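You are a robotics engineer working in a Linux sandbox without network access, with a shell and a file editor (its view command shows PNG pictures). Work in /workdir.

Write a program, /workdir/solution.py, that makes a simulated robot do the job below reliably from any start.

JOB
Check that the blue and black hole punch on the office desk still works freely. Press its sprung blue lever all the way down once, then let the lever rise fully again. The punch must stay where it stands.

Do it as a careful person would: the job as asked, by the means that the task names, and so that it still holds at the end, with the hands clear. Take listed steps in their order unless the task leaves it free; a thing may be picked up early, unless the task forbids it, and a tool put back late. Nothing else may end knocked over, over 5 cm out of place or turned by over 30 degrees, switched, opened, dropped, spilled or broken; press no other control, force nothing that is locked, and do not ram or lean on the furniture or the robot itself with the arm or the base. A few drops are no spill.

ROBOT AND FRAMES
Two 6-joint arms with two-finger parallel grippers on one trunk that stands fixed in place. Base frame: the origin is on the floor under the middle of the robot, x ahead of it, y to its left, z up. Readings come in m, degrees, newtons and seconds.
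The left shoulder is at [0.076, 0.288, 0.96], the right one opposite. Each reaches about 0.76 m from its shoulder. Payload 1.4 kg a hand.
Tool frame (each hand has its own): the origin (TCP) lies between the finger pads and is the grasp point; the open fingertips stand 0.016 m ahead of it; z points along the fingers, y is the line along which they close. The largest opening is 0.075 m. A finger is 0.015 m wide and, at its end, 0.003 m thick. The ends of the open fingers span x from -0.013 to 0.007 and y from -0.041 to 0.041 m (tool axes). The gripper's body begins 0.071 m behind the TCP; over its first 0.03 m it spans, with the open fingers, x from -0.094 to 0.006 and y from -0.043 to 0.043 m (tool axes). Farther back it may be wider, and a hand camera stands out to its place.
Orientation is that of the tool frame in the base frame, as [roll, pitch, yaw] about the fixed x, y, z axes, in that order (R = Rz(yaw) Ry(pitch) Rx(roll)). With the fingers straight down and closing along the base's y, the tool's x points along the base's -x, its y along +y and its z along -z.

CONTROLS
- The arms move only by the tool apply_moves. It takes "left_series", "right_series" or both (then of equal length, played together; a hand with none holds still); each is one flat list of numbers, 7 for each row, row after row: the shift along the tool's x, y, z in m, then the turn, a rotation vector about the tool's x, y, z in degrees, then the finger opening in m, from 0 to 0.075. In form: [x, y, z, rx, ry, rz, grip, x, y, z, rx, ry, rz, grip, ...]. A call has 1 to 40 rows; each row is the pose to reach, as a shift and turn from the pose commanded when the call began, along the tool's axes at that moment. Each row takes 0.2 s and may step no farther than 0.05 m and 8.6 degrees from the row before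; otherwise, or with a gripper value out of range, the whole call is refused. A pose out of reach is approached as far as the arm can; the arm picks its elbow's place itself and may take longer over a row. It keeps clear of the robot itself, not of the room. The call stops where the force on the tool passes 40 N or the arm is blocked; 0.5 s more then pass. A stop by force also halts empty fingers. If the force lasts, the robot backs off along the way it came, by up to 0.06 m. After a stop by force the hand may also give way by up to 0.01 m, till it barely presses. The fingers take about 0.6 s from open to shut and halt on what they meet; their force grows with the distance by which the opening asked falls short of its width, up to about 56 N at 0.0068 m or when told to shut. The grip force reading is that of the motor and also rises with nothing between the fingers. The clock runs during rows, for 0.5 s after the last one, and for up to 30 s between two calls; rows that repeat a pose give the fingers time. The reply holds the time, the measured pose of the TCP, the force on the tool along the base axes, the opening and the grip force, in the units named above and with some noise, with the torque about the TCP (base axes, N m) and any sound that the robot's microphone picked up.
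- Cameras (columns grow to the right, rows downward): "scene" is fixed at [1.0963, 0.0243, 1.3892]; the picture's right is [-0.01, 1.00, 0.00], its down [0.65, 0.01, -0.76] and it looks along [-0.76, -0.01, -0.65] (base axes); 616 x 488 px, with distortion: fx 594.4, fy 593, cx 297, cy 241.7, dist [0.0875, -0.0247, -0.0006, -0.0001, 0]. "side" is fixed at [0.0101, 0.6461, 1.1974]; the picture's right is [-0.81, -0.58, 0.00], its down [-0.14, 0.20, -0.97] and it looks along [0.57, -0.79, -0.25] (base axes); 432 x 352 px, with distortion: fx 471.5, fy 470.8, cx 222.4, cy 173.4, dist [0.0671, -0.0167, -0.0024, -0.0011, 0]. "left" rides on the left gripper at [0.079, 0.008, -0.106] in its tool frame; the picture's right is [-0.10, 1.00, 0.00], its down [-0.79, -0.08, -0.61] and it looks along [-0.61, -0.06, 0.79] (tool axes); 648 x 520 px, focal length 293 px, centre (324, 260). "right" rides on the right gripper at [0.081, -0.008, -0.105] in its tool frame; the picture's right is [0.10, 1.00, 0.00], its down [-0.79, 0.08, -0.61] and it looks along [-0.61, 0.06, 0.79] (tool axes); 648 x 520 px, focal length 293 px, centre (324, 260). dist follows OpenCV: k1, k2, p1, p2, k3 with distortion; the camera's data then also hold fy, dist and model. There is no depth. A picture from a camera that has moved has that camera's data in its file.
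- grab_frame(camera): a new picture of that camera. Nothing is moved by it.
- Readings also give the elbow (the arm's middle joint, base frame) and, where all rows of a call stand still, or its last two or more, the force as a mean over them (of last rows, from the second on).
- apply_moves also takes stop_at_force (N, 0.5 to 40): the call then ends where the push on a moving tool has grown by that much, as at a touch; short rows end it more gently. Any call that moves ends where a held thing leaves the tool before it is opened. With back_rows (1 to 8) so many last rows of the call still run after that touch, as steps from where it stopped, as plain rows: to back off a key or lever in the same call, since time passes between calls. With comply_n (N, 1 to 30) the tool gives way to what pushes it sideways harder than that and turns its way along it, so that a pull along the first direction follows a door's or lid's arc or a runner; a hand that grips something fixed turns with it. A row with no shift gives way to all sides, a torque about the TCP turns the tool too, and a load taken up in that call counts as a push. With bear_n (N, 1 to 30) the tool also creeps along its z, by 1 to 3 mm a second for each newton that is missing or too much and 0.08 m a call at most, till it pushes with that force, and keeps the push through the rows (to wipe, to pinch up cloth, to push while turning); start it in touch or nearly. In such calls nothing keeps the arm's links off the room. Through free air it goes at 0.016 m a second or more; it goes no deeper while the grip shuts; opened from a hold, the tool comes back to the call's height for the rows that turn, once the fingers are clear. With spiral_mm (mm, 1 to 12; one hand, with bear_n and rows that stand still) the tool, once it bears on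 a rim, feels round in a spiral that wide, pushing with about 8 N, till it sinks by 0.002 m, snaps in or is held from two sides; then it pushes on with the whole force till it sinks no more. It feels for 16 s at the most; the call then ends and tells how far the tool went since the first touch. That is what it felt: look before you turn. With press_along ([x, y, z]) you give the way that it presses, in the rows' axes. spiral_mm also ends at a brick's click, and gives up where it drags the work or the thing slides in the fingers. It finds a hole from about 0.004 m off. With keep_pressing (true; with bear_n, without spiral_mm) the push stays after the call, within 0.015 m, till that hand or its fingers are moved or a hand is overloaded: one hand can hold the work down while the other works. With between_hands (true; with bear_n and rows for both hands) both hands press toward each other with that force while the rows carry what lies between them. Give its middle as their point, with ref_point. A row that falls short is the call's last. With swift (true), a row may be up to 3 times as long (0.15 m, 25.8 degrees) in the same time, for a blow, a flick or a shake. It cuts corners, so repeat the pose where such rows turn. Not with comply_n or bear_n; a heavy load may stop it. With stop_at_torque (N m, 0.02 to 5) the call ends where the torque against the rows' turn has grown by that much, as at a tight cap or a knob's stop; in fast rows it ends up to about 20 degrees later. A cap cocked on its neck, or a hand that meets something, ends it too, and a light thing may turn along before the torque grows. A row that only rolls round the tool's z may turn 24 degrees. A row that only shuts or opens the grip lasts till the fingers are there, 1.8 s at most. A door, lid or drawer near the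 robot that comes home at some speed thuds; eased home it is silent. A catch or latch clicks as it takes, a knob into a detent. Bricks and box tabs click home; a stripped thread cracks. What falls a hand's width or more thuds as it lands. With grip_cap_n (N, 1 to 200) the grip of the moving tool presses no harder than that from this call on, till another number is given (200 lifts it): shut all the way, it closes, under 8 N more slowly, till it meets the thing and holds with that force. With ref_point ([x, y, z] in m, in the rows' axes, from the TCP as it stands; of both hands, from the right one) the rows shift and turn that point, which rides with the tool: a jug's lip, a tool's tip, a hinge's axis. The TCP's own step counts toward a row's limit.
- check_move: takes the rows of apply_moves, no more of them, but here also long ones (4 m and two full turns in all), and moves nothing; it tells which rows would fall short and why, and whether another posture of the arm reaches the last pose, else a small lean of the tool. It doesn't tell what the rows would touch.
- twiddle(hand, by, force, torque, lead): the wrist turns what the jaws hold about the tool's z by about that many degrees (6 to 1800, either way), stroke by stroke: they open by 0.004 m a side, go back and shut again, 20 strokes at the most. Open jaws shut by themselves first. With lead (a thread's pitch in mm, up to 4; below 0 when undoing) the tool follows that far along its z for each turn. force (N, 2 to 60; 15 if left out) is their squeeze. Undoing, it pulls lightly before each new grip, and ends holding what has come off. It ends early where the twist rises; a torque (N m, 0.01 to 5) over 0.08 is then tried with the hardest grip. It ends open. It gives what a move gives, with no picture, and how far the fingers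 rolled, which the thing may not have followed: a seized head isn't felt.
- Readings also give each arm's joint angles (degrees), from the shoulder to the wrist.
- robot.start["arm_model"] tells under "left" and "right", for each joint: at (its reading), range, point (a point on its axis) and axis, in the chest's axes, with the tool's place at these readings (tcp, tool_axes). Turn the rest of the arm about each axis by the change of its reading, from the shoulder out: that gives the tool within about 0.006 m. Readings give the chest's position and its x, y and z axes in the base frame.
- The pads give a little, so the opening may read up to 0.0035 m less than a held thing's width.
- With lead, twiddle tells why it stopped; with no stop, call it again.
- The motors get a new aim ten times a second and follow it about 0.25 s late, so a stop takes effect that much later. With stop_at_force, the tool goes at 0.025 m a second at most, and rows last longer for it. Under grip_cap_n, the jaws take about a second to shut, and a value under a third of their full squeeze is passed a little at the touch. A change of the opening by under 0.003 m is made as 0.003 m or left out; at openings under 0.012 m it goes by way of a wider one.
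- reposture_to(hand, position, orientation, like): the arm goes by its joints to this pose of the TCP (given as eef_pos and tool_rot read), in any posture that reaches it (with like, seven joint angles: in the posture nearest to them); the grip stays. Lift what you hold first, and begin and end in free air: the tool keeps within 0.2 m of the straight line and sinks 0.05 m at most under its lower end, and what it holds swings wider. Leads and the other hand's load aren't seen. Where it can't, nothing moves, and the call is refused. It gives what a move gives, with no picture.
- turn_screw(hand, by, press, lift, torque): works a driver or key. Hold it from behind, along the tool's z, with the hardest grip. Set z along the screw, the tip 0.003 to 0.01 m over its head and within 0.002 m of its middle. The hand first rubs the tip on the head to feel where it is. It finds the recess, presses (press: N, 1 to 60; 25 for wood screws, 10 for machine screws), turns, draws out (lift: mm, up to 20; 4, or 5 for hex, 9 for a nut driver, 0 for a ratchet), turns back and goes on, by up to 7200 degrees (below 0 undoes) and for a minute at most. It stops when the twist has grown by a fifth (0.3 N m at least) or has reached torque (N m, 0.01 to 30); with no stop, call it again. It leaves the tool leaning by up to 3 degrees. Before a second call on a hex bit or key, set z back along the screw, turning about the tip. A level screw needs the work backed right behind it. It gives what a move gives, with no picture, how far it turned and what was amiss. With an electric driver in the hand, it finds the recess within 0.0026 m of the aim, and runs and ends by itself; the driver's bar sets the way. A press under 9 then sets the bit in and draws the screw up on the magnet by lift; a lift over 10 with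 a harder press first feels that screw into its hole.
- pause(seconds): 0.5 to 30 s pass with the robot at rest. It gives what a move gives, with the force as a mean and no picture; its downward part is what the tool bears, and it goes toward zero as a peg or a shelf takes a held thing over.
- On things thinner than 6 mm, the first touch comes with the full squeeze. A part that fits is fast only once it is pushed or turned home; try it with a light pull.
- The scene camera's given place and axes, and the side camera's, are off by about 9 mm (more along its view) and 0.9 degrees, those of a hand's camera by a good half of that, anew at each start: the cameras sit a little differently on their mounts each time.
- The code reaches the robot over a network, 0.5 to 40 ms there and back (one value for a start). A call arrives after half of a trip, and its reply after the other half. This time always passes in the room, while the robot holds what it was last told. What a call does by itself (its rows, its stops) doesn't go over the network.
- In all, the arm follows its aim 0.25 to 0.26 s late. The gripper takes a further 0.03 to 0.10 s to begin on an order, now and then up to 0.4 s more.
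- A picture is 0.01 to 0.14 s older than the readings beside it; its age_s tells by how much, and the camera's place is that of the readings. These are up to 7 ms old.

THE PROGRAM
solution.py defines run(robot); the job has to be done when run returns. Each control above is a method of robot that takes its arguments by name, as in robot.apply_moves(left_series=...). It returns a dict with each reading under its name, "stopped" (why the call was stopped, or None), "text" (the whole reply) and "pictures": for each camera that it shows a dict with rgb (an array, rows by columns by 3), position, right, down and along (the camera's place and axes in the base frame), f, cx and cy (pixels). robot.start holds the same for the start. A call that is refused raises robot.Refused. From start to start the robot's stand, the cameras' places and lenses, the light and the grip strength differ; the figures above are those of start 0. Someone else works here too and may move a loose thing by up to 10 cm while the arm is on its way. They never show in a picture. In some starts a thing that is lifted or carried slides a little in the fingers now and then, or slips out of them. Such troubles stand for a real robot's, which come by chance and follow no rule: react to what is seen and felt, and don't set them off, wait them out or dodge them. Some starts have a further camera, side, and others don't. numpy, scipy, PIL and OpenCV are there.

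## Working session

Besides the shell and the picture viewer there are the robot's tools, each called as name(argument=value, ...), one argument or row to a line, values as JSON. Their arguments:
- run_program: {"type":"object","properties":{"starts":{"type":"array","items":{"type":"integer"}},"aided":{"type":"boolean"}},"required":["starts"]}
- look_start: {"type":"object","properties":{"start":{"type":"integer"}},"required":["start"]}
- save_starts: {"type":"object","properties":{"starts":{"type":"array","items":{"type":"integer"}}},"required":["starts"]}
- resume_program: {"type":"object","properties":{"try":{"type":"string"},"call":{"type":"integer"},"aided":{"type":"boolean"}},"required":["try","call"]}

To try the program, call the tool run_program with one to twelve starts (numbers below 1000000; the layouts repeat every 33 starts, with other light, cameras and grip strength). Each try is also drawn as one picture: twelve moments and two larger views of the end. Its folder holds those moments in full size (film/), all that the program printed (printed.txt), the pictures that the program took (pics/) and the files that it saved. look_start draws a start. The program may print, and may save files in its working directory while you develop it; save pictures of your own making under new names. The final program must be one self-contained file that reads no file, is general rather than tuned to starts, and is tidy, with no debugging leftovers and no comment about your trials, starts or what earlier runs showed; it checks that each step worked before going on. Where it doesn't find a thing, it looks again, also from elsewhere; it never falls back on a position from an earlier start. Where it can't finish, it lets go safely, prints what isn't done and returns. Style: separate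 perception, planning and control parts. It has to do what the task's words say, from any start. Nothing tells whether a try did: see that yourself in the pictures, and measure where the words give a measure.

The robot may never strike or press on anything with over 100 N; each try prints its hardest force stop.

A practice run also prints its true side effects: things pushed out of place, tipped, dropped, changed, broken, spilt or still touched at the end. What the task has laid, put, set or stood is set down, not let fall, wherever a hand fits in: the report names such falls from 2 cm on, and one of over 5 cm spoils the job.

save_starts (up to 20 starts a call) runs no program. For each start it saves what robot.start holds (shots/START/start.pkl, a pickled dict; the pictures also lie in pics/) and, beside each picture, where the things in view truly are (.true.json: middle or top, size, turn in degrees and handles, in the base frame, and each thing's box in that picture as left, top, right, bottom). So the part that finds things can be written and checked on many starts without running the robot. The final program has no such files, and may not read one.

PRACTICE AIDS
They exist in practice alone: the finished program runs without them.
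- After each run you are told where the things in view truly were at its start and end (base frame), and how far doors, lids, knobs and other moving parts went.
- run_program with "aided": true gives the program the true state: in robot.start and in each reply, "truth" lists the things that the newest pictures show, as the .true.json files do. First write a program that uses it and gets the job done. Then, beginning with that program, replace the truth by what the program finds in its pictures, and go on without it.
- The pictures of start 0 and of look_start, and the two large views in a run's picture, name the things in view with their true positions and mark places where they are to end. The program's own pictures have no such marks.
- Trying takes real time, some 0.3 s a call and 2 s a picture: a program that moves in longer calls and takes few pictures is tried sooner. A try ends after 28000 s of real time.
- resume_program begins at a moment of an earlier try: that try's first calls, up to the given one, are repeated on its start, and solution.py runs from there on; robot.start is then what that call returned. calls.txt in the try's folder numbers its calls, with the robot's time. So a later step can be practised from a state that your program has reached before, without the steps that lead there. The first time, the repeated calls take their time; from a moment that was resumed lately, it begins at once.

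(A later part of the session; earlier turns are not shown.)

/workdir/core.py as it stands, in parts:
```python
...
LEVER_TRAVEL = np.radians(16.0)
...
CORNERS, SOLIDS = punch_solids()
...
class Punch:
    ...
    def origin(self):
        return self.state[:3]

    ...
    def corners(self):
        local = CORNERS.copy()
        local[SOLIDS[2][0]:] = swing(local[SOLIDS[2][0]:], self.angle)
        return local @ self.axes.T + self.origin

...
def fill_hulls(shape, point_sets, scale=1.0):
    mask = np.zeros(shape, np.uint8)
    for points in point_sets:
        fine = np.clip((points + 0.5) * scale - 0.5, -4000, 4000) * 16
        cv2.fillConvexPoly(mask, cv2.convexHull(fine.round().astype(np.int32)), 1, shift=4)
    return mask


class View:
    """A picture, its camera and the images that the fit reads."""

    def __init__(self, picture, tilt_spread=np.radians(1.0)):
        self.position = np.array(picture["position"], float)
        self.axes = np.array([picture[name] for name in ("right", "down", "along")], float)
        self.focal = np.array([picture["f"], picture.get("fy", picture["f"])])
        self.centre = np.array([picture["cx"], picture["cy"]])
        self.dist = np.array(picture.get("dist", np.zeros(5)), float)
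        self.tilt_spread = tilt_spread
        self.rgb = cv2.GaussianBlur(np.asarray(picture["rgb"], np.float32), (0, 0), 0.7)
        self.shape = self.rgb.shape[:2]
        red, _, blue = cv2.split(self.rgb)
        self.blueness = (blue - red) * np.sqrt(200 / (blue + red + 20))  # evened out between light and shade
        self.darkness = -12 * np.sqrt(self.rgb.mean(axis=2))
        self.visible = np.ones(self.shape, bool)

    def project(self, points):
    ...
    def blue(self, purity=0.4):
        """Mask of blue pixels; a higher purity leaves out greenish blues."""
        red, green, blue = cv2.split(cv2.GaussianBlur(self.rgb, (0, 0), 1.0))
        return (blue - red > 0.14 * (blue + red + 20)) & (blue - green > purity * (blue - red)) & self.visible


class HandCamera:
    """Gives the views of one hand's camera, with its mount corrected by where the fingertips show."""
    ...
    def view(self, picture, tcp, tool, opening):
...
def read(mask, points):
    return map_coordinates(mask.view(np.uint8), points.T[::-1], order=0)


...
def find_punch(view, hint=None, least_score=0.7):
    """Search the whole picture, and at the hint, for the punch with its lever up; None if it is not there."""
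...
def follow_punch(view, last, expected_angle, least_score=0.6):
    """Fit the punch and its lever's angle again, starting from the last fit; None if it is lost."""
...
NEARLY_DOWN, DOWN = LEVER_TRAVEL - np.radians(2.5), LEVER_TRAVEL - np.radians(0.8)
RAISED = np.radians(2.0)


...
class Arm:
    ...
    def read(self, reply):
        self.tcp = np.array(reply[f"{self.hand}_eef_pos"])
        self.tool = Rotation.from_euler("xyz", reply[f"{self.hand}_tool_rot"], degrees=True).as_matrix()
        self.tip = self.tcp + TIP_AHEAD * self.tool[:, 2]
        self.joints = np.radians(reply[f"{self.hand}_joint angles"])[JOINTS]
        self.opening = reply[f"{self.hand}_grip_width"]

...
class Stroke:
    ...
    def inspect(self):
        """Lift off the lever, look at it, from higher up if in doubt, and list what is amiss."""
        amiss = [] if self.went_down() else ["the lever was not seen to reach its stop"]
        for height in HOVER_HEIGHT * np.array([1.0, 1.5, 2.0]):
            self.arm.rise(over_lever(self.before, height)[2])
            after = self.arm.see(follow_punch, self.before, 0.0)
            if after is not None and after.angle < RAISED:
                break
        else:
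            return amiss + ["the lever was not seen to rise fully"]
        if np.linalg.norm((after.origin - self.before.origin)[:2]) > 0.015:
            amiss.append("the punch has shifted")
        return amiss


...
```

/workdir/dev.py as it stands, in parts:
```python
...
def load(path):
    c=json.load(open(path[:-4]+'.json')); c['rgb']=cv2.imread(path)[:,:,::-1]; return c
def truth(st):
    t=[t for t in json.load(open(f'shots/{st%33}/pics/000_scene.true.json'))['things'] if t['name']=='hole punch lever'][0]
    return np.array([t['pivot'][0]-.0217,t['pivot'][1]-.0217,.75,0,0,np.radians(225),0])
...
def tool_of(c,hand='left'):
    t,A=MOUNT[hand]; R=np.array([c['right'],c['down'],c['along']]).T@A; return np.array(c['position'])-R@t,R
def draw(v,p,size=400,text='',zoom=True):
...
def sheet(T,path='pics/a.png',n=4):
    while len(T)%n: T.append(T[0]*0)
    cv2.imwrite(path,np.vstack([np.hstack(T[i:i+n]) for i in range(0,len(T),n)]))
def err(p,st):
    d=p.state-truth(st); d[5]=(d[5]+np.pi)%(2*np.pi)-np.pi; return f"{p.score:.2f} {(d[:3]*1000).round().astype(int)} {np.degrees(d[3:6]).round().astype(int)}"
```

```bash
cd /workdir && cat > t90.py <<'E'
from dev import *
import core
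d='runs/017_start133337/pics/'
hc=HandCamera()
T=[];last=None
for n,op in (('000',.075),('004',.075),('007',0),('008',0),('016',.075),('019',0),('021',0),('022',0)):
    c=load(d+n+'_left.png'); tcp,R=tool_of(c); v=hc.view(c,tcp,R,op)
    if n=='000': continue
    p=find_punch(v,last,least_score=0.0)
    print(n,p and err(p,133337),hc.shift.round(4),len(hc.sightings))
    T.append(draw(v,p,text=f'{n} {p.score:.2f}'))
    if p.score>.7: last=p
    if n=='007': T.append(draw(v,None,text='007 full'))
sheet(T)
E
python t90.py
```

```text
004 0.89 [ 4 -2 -4] [-1  1  3] [ 0.0011 -0.0031  0.0021] 4
007 0.69 [ 0 -4 -4] [-2  0  2] [ 0.0011 -0.0034  0.0021] 5
008 0.68 [ 0 -4 -4] [-2  0  2] [ 0.001  -0.0035  0.0021] 6
016 0.90 [ 4 -2 -4] [-1  1  3] [ 0.001  -0.0034  0.002 ] 8
019 0.72 [ 0 -4 -4] [-2  0  3] [ 0.0011 -0.0035  0.002 ] 9
021 0.80 [ 0 -2 -3] [-3 -1  2] [ 0.0011 -0.0036  0.0021] 10
022 0.83 [ 0 -2 -3] [-2  1  3] [ 0.0011 -0.0037  0.0021] 11
```

View /workdir/pics/a.png

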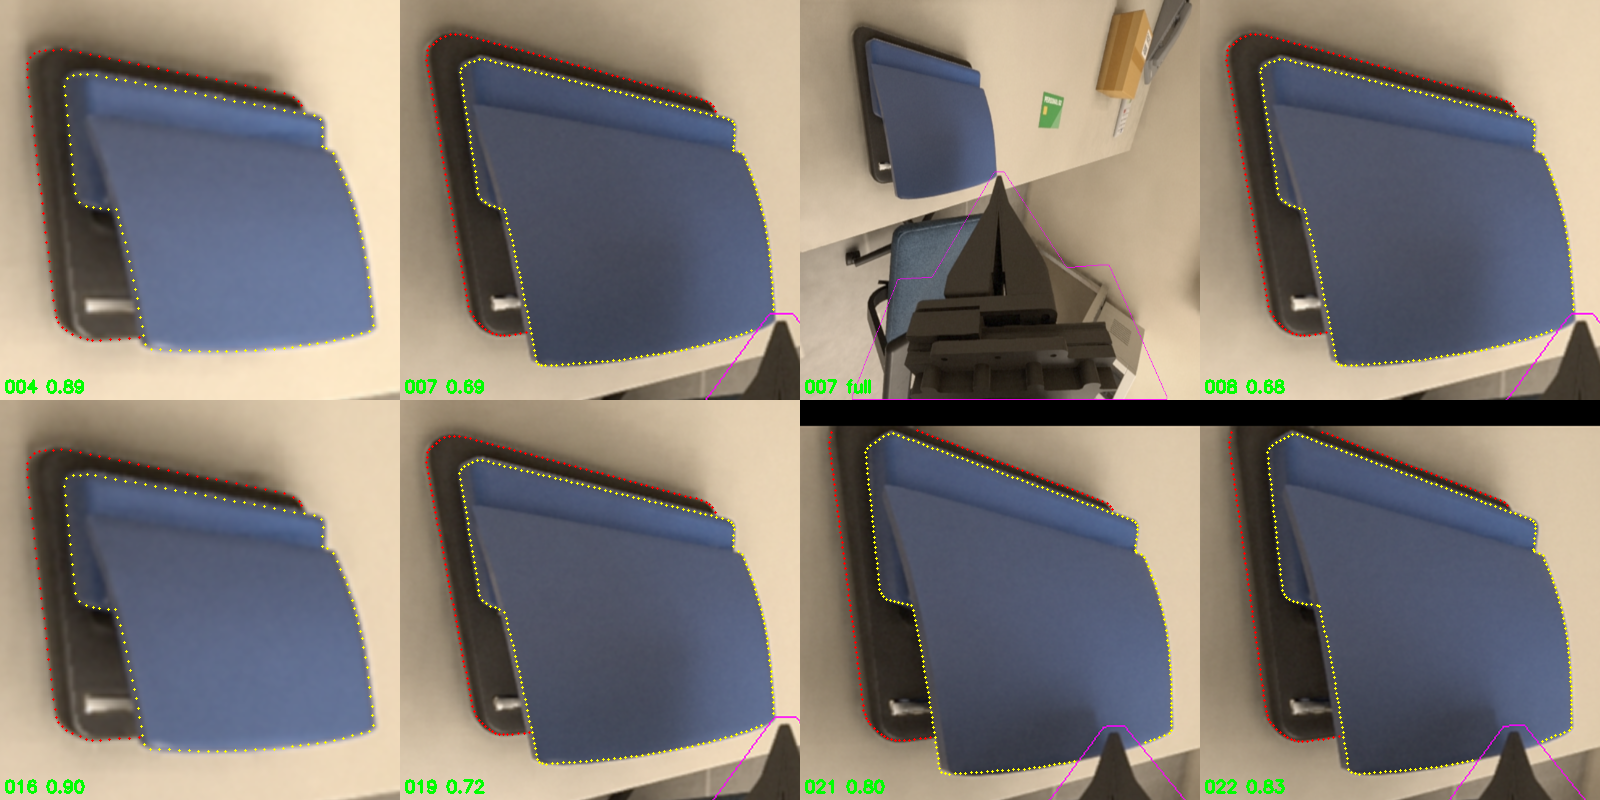

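```bash
cd /workdir && nproc && cat > t91.py <<'E'
from dev import *
import core, glob, sys
from multiprocessing import Pool
def job(d):
    st=int(d.split('start')[-1]); out=[]
    hc=HandCamera(); last=None
    fs=sorted(glob.glob(d+'/pics/*_left.png'))
    for i,f in enumerate(fs[:4]):
        c=load(f); tcp,R=tool_of(c); v=hc.view(c,tcp,R,.075 if i<2 else 0)
        if i==0: continue
        p=find_punch(v,last,least_score=0.0); last=p
        px=v.project(p.corners()); top=(fill_hulls(v.shape,[px[s] for s in SOLIDS[1:]])>0)&v.visible
        r,g,b=v.rgb[top].T; q=(b-r)/(b+r+20); pur=(b-g)/np.maximum(b-r,1)
        br=v.rgb.reshape(-1,3); br=br[br.sum(1)>np.percentile(br.sum(1),70)].mean(0)
        out.append(f'{p.score:.2f} col {v.blue()[top].mean():.2f} q {np.percentile(q,5):.2f}/{np.median(q):.2f} pur {np.median(pur):.2f}')
    fx=[]
    for n in ('001_scene','002_side'):
        p=find_punch(View(load(f'{d}/pics/{n}.png')),least_score=0)
        fx.append(f'{p.score:.2f}' if p else 'None')
    return f'{st:6d} '+' | '.join(out)+f' W {br[0]/br[1]:.2f} {br[2]/br[1]:.2f} fixed '+' '.join(fx)
if __name__=='__main__':
    with Pool(4) as P:
        for l in P.map(job,sorted(glob.glob('runs/01[67]_*'))): print(l)
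E
OMP_NUM_THREADS=1 python t91.py
```

```text
2
   100 0.98 col 0.99 q 0.26/0.36 pur 0.71 | 0.97 col 0.98 q 0.22/0.32 pur 0.72 | 0.94 col 0.98 q 0.22/0.31 pur 0.72 W 1.00 0.94 fixed 0.72 0.00
   101 0.92 col 0.95 q 0.16/0.28 pur 0.68 | 0.94 col 0.96 q 0.16/0.22 pur 0.70 | 0.81 col 0.94 q 0.12/0.22 pur 0.70 W 1.07 0.83 fixed 0.71 0.79
   102 0.96 col 0.97 q 0.21/0.32 pur 0.73 | 0.94 col 0.96 q 0.17/0.26 pur 0.76 | 0.93 col 0.96 q 0.16/0.28 pur 0.76 W 1.06 0.90 fixed 0.92 0.76
   103 0.93 col 0.95 q 0.15/0.27 pur 0.75 | 0.94 col 0.95 q 0.15/0.22 pur 0.77 | 0.86 col 0.96 q 0.16/0.21 pur 0.77 W 1.11 0.86 fixed 0.95 0.66
   104 0.91 col 0.94 q 0.14/0.25 pur 0.70 | 0.92 col 0.94 q 0.13/0.19 pur 0.73 | 0.88 col 0.91 q 0.10/0.20 pur 0.73 W 1.11 0.81 fixed 0.63 0.66
   105 0.90 col 0.94 q 0.12/0.24 pur 0.70 | 0.92 col 0.94 q 0.13/0.20 pur 0.72 | 0.90 col 0.93 q 0.13/0.21 pur 0.71 W 1.09 0.81 fixed 0.91 None
   106 0.97 col 0.98 q 0.20/0.30 pur 0.75 | 0.91 col 0.98 q 0.19/0.27 pur 0.77 | 0.89 col 0.98 q 0.19/0.26 pur 0.77 W 1.07 0.91 fixed 0.69 0.77
   107 0.94 col 0.95 q 0.15/0.25 pur 0.71 | 0.88 col 0.94 q 0.14/0.20 pur 0.74 | 0.93 col 0.95 q 0.15/0.21 pur 0.74 W 1.10 0.82 fixed 0.87 0.88
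   108 0.92 col 0.96 q 0.17/0.27 pur 0.70 | 0.92 col 0.96 q 0.17/0.22 pur 0.72 | 0.92 col 0.96 q 0.15/0.24 pur 0.72 W 1.09 0.82 fixed 0.88 0.75
   109 0.94 col 0.96 q 0.16/0.27 pur 0.77 | 0.93 col 0.96 q 0.16/0.22 pur 0.81 | 0.90 col 0.94 q 0.13/0.23 pur 0.81 W 1.13 0.88 fixed 0.88 0.82
   110 0.94 col 0.97 q 0.19/0.30 pur 0.71 | 0.91 col 0.98 q 0.20/0.25 pur 0.72 | 0.95 col 0.96 q 0.17/0.27 pur 0.71 W 1.05 0.89 fixed 0.95 0.78
    99 0.94 col 0.97 q 0.20/0.30 pur 0.68 | 0.94 col 0.96 q 0.15/0.24 pur 0.70 | 0.93 col 0.96 q 0.15/0.27 pur 0.70 W 1.05 0.85 fixed 0.86 0.00
  1234 0.93 col 0.95 q 0.16/0.27 pur 0.71 | 0.91 col 0.96 q 0.17/0.22 pur 0.73 | 0.93 col 0.96 q 0.17/0.23 pur 0.73 W 1.08 0.85 fixed 0.98 0.74
133337 0.89 col 0.91 q 0.11/0.22 pur 0.74 | 0.69 col 0.72 q 0.11/0.16 pur 0.78 | 0.67 col 0.71 q 0.11/0.16 pur 0.78 W 1.14 0.81 fixed 0.92 0.74
 20777 0.94 col 0.98 q 0.23/0.34 pur 0.74 | 0.96 col 0.97 q 0.19/0.28 pur 0.75 | 0.95 col 0.98 q 0.20/0.29 pur 0.76 W 1.04 0.93 fixed 0.97 0.97
250004 0.89 col 0.93 q 0.12/0.24 pur 0.77 | 0.83 col 0.85 q 0.08/0.18 pur 0.82 | 0.82 col 0.85 q 0.07/0.19 pur 0.81 W 1.16 0.82 fixed 0.74 0.83
391212 0.94 col 0.98 q 0.21/0.31 pur 0.72 | 0.95 col 0.98 q 0.21/0.26 pur 0.73 | 0.94 col 0.96 q 0.17/0.27 pur 0.73 W 1.06 0.88 fixed 0.79 0.89
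 48113 0.98 col 0.99 q 0.25/0.34 pur 0.68 | 0.91 col 0.99 q 0.27/0.30 pur 0.69 | 0.82 col 0.98 q 0.22/0.31 pur 0.69 W 0.99 0.94 fixed 0.64 0.84
  5021 0.96 col 0.99 q 0.24/0.34 pur 0.71 | 0.97 col 0.98 q 0.21/0.29 pur 0.73 | 0.96 col 0.98 q 0.20/0.30 pur 0.73 W 1.02 0.93 fixed 0.85 0.80
505050 0.95 col 0.97 q 0.19/0.32 pur 0.70 | 0.96 col 0.98 q 0.20/0.27 pur 0.71 | 0.94 col 0.98 q 0.20/0.25 pur 0.71 W 1.03 0.89 fixed 0.95 0.74
677771 0.93 col 0.96 q 0.18/0.28 pur 0.70 | 0.93 col 0.96 q 0.17/0.23 pur 0.72 | 0.92 col 0.95 q 0.14/0.23 pur 0.72 W 1.07 0.85 fixed 0.73 0.06
812345 0.95 col 0.97 q 0.21/0.32 pur 0.72 | 0.96 col 0.98 q 0.21/0.26 pur 0.74 | 0.95 col 0.97 q 0.18/0.28 pur 0.74 W 1.05 0.90 fixed 0.91 0.70
 90001 0.94 col 0.97 q 0.19/0.29 pur 0.72 | 0.96 col 0.97 q 0.19/0.25 pur 0.73 | 0.90 col 0.97 q 0.19/0.24 pur 0.73 W 1.06 0.88 fixed 0.74 0.84
999983 0.93 col 0.94 q 0.13/0.24 pur 0.76 | 0.92 col 0.94 q 0.13/0.19 pur 0.80 | 0.91 col 0.94 q 0.14/0.20 pur 0.79 W 1.14 0.83 fixed 0.83 0.65
```

```bash
cd /workdir && cmp core.py solution.py && cp core.py core_v1.py && cat > t92.py <<'E'
from dev import *
import core, glob, sys
from multiprocessing import Pool
def wb(c,k,cast=(1,1,1)):
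    c=dict(c); rgb=np.clip(c['rgb'].astype(np.float32)*np.float32(cast),0,255)
    px=rgb[::4,::4].reshape(-1,3); br=px.sum(1); w=np.median(px[br>=np.percentile(br,70)],axis=0)+1
    c['rgb']=rgb*(w.mean()/w)**k; return c
def good(p,st): return p is not None and np.linalg.norm((p.state-truth(st))[:2])<.05
def job(a):
    d,k=a
    st=int(d.split('start')[-1]); hand=[];fx=[];false=[0]
    hc=HandCamera(); last=None
    fs=sorted(glob.glob(d+'/pics/*_left.png'))
    for i,f in enumerate(fs[:4]):
        c=wb(load(f),k); tcp,R=tool_of(c); v=hc.view(c,tcp,R,.075 if i<2 else 0)
        p=find_punch(v,last,least_score=0.0)
        if i==0:
            if p and not good(p,st): false.append(p.score)
            continue
        last=p; hand.append(p.score if good(p,st) else 0)
    c=wb(load(d+'/pics/000_right.png'),k); tcp,R=tool_of(c,'right'); p=find_punch(HandCamera().view(c,tcp,R,.075),least_score=0)
    if p and not good(p,st): false.append(p.score)
    for n in ('001_scene','002_side'):
        p=find_punch(View(wb(load(f'{d}/pics/{n}.png'),k)),least_score=0)
        fx.append(p.score if good(p,st) else 0)
        if p and not good(p,st): false.append(p.score)
    return hand+fx+[max(false)]
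if __name__=='__main__':
    np.set_printoptions(precision=2,linewidth=200,suppress=True)
    with Pool(2) as P:
        for k in map(float,sys.argv[1:]):
            A=np.array(P.map(job,[(d,k) for d in sorted(glob.glob('runs/01[67]_*'))]))
            print('k',k)
            for n,col in zip(('survey','hover','ready','scene','side','false'),A.T): print(f' {n:7s} mean {col.mean():.2f}', np.sort(col)[::-1 if n=='false' else 1][:8],flush=True)
E
OMP_NUM_THREADS=1 timeout 570 python t92.py 0 0.5 0.75 1.0
```

```text
k 0.0
 survey  mean 0.94 [0.89 0.89 0.9  0.91 0.92 0.92 0.93 0.93]
 hover   mean 0.92 [0.69 0.83 0.88 0.91 0.91 0.91 0.91 0.92]
 ready   mean 0.90 [0.67 0.81 0.82 0.82 0.86 0.88 0.89 0.9 ]
 scene   mean 0.83 [0.63 0.64 0.69 0.71 0.72 0.73 0.74 0.74]
 side    mean 0.65 [0.   0.   0.   0.06 0.65 0.66 0.66 0.7 ]
 false   mean 0.19 [0.38 0.35 0.35 0.35 0.35 0.33 0.32 0.31]
k 0.5
 survey  mean 0.95 [0.9  0.92 0.93 0.94 0.94 0.94 0.94 0.95]
 hover   mean 0.95 [0.91 0.92 0.92 0.92 0.93 0.94 0.94 0.94]
 ready   mean 0.93 [0.82 0.83 0.9  0.9  0.92 0.93 0.93 0.93]
 scene   mean 0.86 [0.64 0.71 0.73 0.73 0.75 0.77 0.78 0.78]
 side    mean 0.72 [0.   0.03 0.06 0.71 0.72 0.75 0.77 0.8 ]
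 false   mean 0.33 [0.49 0.48 0.45 0.41 0.39 0.38 0.37 0.36]
k 0.75
 survey  mean 0.95 [0.9  0.91 0.93 0.93 0.94 0.95 0.95 0.95]
 hover   mean 0.96 [0.93 0.93 0.93 0.94 0.94 0.94 0.94 0.95]
 ready   mean 0.93 [0.82 0.83 0.89 0.9  0.91 0.92 0.92 0.92]
 scene   mean 0.87 [0.64 0.74 0.76 0.76 0.77 0.77 0.79 0.8 ]
 side    mean 0.74 [0.   0.   0.04 0.73 0.75 0.8  0.81 0.81]
 false   mean 0.29 [0.68 0.45 0.42 0.36 0.36 0.35 0.35 0.34]
k 1.0
 survey  mean 0.96 [0.89 0.89 0.94 0.94 0.94 0.94 0.95 0.96]
 hover   mean 0.96 [0.91 0.92 0.94 0.94 0.94 0.94 0.95 0.95]
 ready   mean 0.93 [0.82 0.83 0.84 0.89 0.9  0.92 0.92 0.92]
 scene   mean 0.88 [0.7  0.75 0.76 0.77 0.78 0.8  0.81 0.81]
 side    mean 0.75 [0.   0.   0.   0.74 0.81 0.82 0.82 0.82]
 false   mean 0.30 [0.45 0.43 0.43 0.38 0.37 0.37 0.37 0.37]
```

```bash
cd /workdir && cat > t93.py <<'E'
from t92 import *
def job2(a):
    d,k=a; st=int(d.split('start')[-1]); out=[]
    for n in ('000_left','000_right','001_scene','002_side'):
        c=wb(load(f'{d}/pics/{n}.png'),k)
        if n[4:] in('left','right'):
            tcp,R=tool_of(c,n[4:]); v=HandCamera().view(c,tcp,R,.075)
        else: v=View(c)
        p=find_punch(v,least_score=0)
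        if p and not good(p,st) and p.score>.41: out.append((p.score,draw(v,p,text=f'{st} {n[4:]} k{k} {p.score:.2f} z{p.origin[2]:.2f}')))
    return out
if __name__=='__main__':
    with Pool(2) as P: R=sum(P.map(job2,[(d,k) for k in (.5,.75) for d in sorted(glob.glob('runs/01[67]_*'))]),[])
    sheet([im for s,im in sorted(R,key=lambda r:-r[0])[:8]])
E
OMP_NUM_THREADS=1 timeout 570 python t93.py
```

```text
(no output)
```

View /workdir/pics/a.png

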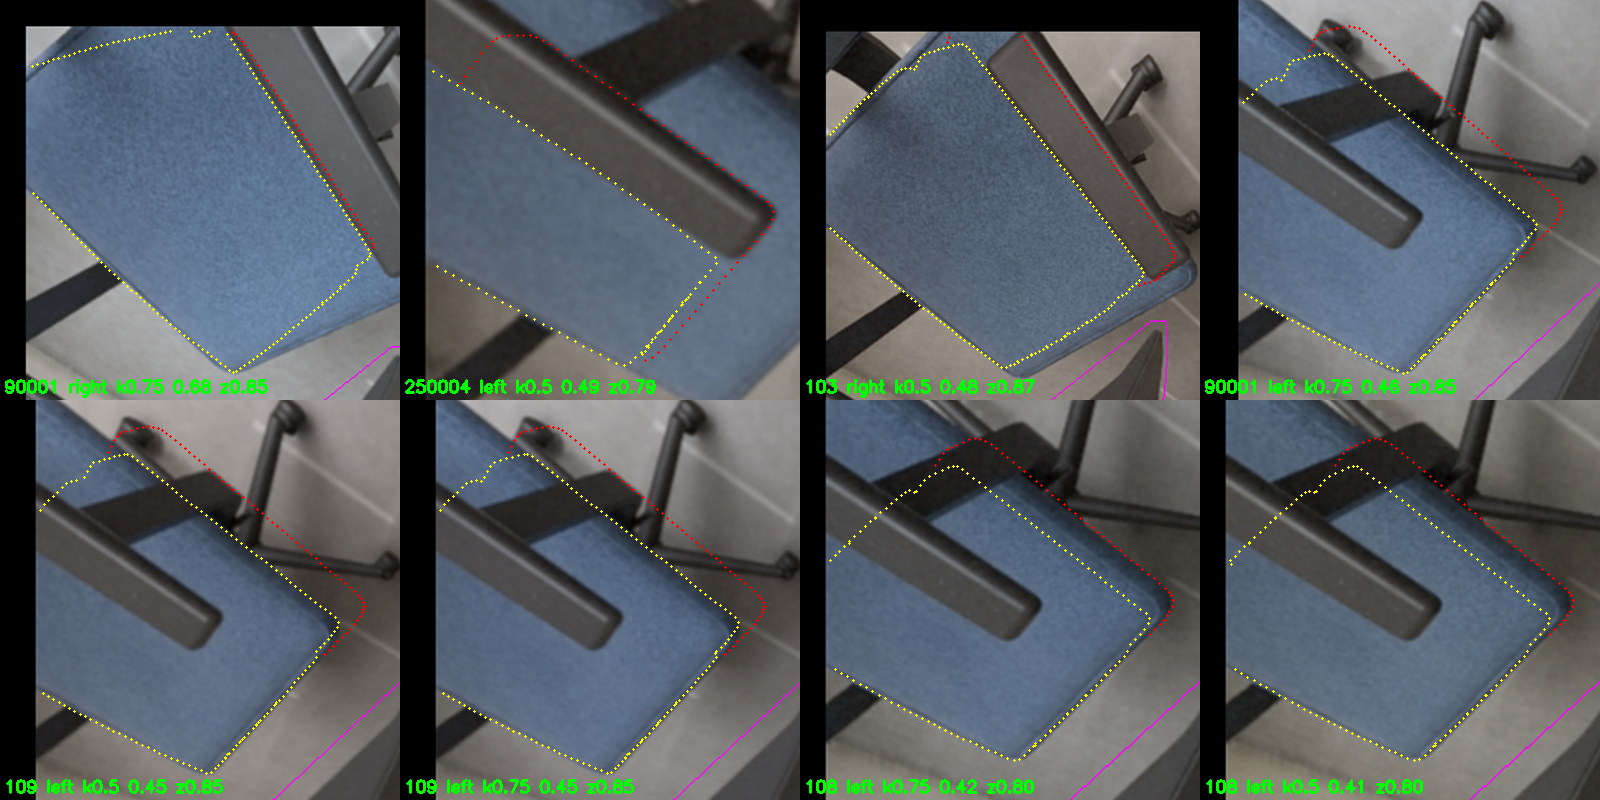

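```bash
cd /workdir && python - <<'E'
s=open('core.py').read()
old='''class View:
    """A picture, its camera and the images that the fit reads."""
'''
new='''def balance_white(rgb):
    """Take out half the tint of a picture's bright parts; the rest may be their own colour."""
    pixels = rgb[::4, ::4].reshape(-1, 3)
    brightness = pixels.sum(axis=1)
    white = np.median(pixels[brightness >= np.percentile(brightness, 70)], axis=0) + 1
    return rgb * np.sqrt(white.mean() / white)


class View:
    """A picture, its camera and the images that the fit reads."""
'''
assert old in s; s=s.replace(old,new)
old='cv2.GaussianBlur(np.asarray(picture["rgb"], np.float32), (0, 0), 0.7)'
new='cv2.GaussianBlur(balance_white(np.asarray(picture["rgb"], np.float32)), (0, 0), 0.7)'
assert old in s; s=s.replace(old,new)
open('core.py','w').write(s)
E
cat > t94.py <<'E'
from dev import *
import core, glob, sys
from multiprocessing import Pool
BW=core.balance_white
def job(a):
    d,on=a
    core.balance_white=BW if on else (lambda x:x)
    fs=sorted(glob.glob(d+'/pics/*_left.png')); hc=HandCamera()
    if '133337' in d: fs=fs[:1]+fs[4:]
    V=[]
    for i,f in enumerate(fs):
        c=load(f); tcp,R=tool_of(c); V.append(hc.view(c,tcp,R,.075 if i<2 else 0))
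    assert V[0].rgb.dtype==np.float32
    p=find_punch(V[3],None,0); first=p; A=[];S=[]
    for v in V[4:-1]:
        p=follow_punch(v,p,min(p.angle+np.radians(2),LEVER_TRAVEL),0); A.append(np.degrees(p.angle)); S.append(p.score)
    q=follow_punch(V[-1],first,0.,0)
    return A[0],A[-1],max(A),np.degrees(q.angle),min(S),q.score
if __name__=='__main__':
    np.set_printoptions(precision=2,linewidth=200,suppress=True)
    with Pool(2) as P:
        for on in (0,1):
            A=np.array(P.map(job,[(d,on) for d in sorted(glob.glob('runs/01[67]_*'))]))
            print('balance',on)
            for n,col in zip(('before','last','max','after','minscore','afterscore'),A.T): print(f' {n:10s} mean {col.mean():.2f} min {col.min():.2f} max {col.max():.2f}',flush=True)
E
OMP_NUM_THREADS=1 timeout 570 python t94.py
```

```text
balance 0
 before     mean 0.88 min -0.92 max 2.25
 last       mean 15.95 min 2.59 max 17.04
 max        mean 16.57 min 15.94 max 17.19
 after      mean 1.01 min 0.11 max 1.64
 minscore   mean 0.86 min 0.73 max 0.94
 afterscore mean 0.93 min 0.87 max 0.97
balance 1
 before     mean 1.31 min 0.30 max 2.74
 last       mean 15.97 min 3.12 max 17.02
 max        mean 16.59 min 15.91 max 17.11
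 after      mean 1.36 min 0.35 max 2.40
 minscore   mean 0.90 min 0.73 max 0.95
 afterscore mean 0.95 min 0.93 max 0.98
```

```bash
cd /workdir && cat > t95.py <<'E'
from dev import *
import core, glob, sys
from multiprocessing import Pool
def job(d):
    fs=sorted(glob.glob(d+'/pics/*_left.png')); hc=HandCamera()
    if '133337' in d: fs=fs[:1]+fs[4:]
    V=[]
    for i,f in enumerate(fs):
        c=load(f); tcp,R=tool_of(c); V.append(hc.view(c,tcp,R,.075 if i<2 else 0))
    h=follow_punch(V[2],find_punch(V[2],None,0),0.,0)
    p=find_punch(V[3],None,0); first=p; A=[]
    for v in V[3:-1]:
        p=follow_punch(v,p,min(p.angle+np.radians(2),LEVER_TRAVEL),0); A.append(np.degrees(p.angle))
    q=follow_punch(V[-1],first,0.,0)
    return f"{d.split('start')[-1]:>7s} hover {np.degrees(h.angle):.1f} after {np.degrees(q.angle):.1f} | "+' '.join(f'{a:.1f}' for a in A)
if __name__=='__main__':
    with Pool(2) as P: print('\n'.join(P.map(job,sorted(glob.glob('runs/01[67]_*')))))
E
OMP_NUM_THREADS=1 timeout 570 python t95.py
```

```text
    100 hover 0.6 after 0.8 | 1.2 1.8 0.9 2.6 5.4 8.8 12.4 14.1 16.5 16.9 17.4 17.0
    101 hover 0.0 after 1.2 | 1.8 1.7 1.3 4.9 6.9 10.0 12.3 14.6 16.5 16.4 16.5
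    102 hover 1.4 after 1.3 | 1.2 1.2 1.1 4.9 8.0 10.5 13.6 15.8 16.6 16.7
    103 hover 0.9 after 1.1 | 1.1 1.1 1.7 2.7 5.0 7.2 10.0 13.6 15.5 17.1 16.9 16.8
    104 hover 1.6 after 1.3 | 1.3 1.3 0.8 2.6 5.5 7.8 9.9 12.4 14.7 16.1 16.4
    105 hover 1.9 after 1.2 | 1.1 1.1 1.0 3.8 7.0 10.3 12.1 15.5 16.5 16.4 16.4
    106 hover 0.5 after 1.2 | 0.8 0.8 0.7 0.7 0.7 0.6 3.2 5.9 8.6 11.5 14.0 15.9 15.9 15.9
    107 hover 1.5 after 2.0 | 1.8 1.8 1.5 2.4 5.1 8.0 9.6 12.2 13.7 16.1 16.5
    108 hover 1.3 after 1.7 | 2.0 0.3 1.0 2.6 6.4 8.6 10.8 13.8 15.7 16.5 16.5
    109 hover 0.6 after 1.1 | 0.9 0.5 0.6 0.8 4.1 5.6 7.7 12.2 15.9 17.0 17.0 17.0 16.8
    110 hover 0.9 after 0.3 | 0.7 0.8 0.7 0.5 0.6 0.5 1.2 4.2 7.0 10.5 13.0 15.6 16.3 16.4
     99 hover 1.0 after 1.6 | 1.3 1.2 1.3 2.6 4.8 7.8 11.7 14.6 16.5 16.5 16.5
   1234 hover 2.2 after 2.4 | 2.7 2.7 2.0 3.3 6.9 9.9 13.7 16.8 16.8 16.8 3.1
 133337 hover 2.9 after 1.7 | 2.0 2.0 1.7 3.3 5.7 9.9 13.1 15.8 16.5 16.5 16.5
  20777 hover 0.8 after 1.3 | 0.5 0.8 0.8 0.8 4.3 7.8 9.2 11.6 14.9 16.6 16.5 16.5
 250004 hover 1.0 after 2.2 | 1.9 2.0 1.4 1.8 4.0 8.1 9.4 12.2 15.4 16.5 16.6
 391212 hover 1.1 after 1.7 | 1.7 1.9 1.5 2.8 5.7 8.6 11.5 14.1 16.4 16.5 16.5
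  48113 hover 1.4 after 1.3 | 2.2 2.2 1.6 3.0 5.7 10.3 13.3 15.7 16.1 16.5 16.5
   5021 hover 0.8 after 1.0 | 0.9 0.9 0.8 2.5 5.0 8.3 10.7 14.4 15.7 16.5 16.5
 505050 hover 0.4 after 1.0 | 1.2 1.1 1.6 3.5 6.2 8.8 10.6 13.0 14.9 16.6 16.6 16.6
 677771 hover 0.2 after 1.7 | 1.2 1.2 2.1 4.3 10.1 11.0 14.1 16.5 16.4 16.4
 812345 hover 0.3 after 1.0 | 1.0 0.9 1.0 3.1 6.4 7.3 9.9 12.2 15.3 16.5 16.5
  90001 hover 0.5 after 0.8 | 0.7 0.6 2.3 5.1 7.3 9.9 12.7 16.3 16.7 16.8 16.7 16.7
 999983 hover 0.7 after 1.8 | 1.8 1.7 1.6 4.3 7.3 10.0 14.3 16.5 16.5 16.4
```

```bash
cd /workdir && python - <<'E'
s=open('core.py').read()
old='RAISED = np.radians(2.0)\n'
new='RISEN_WITHIN = np.radians(2.0)  # of the angle seen before the press\n'
assert old in s; s=s.replace(old,new)
old='after is not None and after.angle < RAISED:'
new='after is not None and after.angle - self.before.angle < RISEN_WITHIN:'
assert old in s; s=s.replace(old,new)
open('core.py','w').write(s)
E
grep -n RAISED core.py; awk 'length>120{print FILENAME": "FNR": "length}' core.py; python -c "import core" && cp core.py solution.py; python -c "
for s in [3300,6604,9905,13206,16510,19811,23112,26413,29717,33015,36318,39609]: print(s,s%33,end='; ')"
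```

```text
3300 0; 6604 4; 9905 5; 13206 6; 16510 10; 19811 11; 23112 12; 26413 13; 29717 17; 33015 15; 36318 18; 39609 9; 
```

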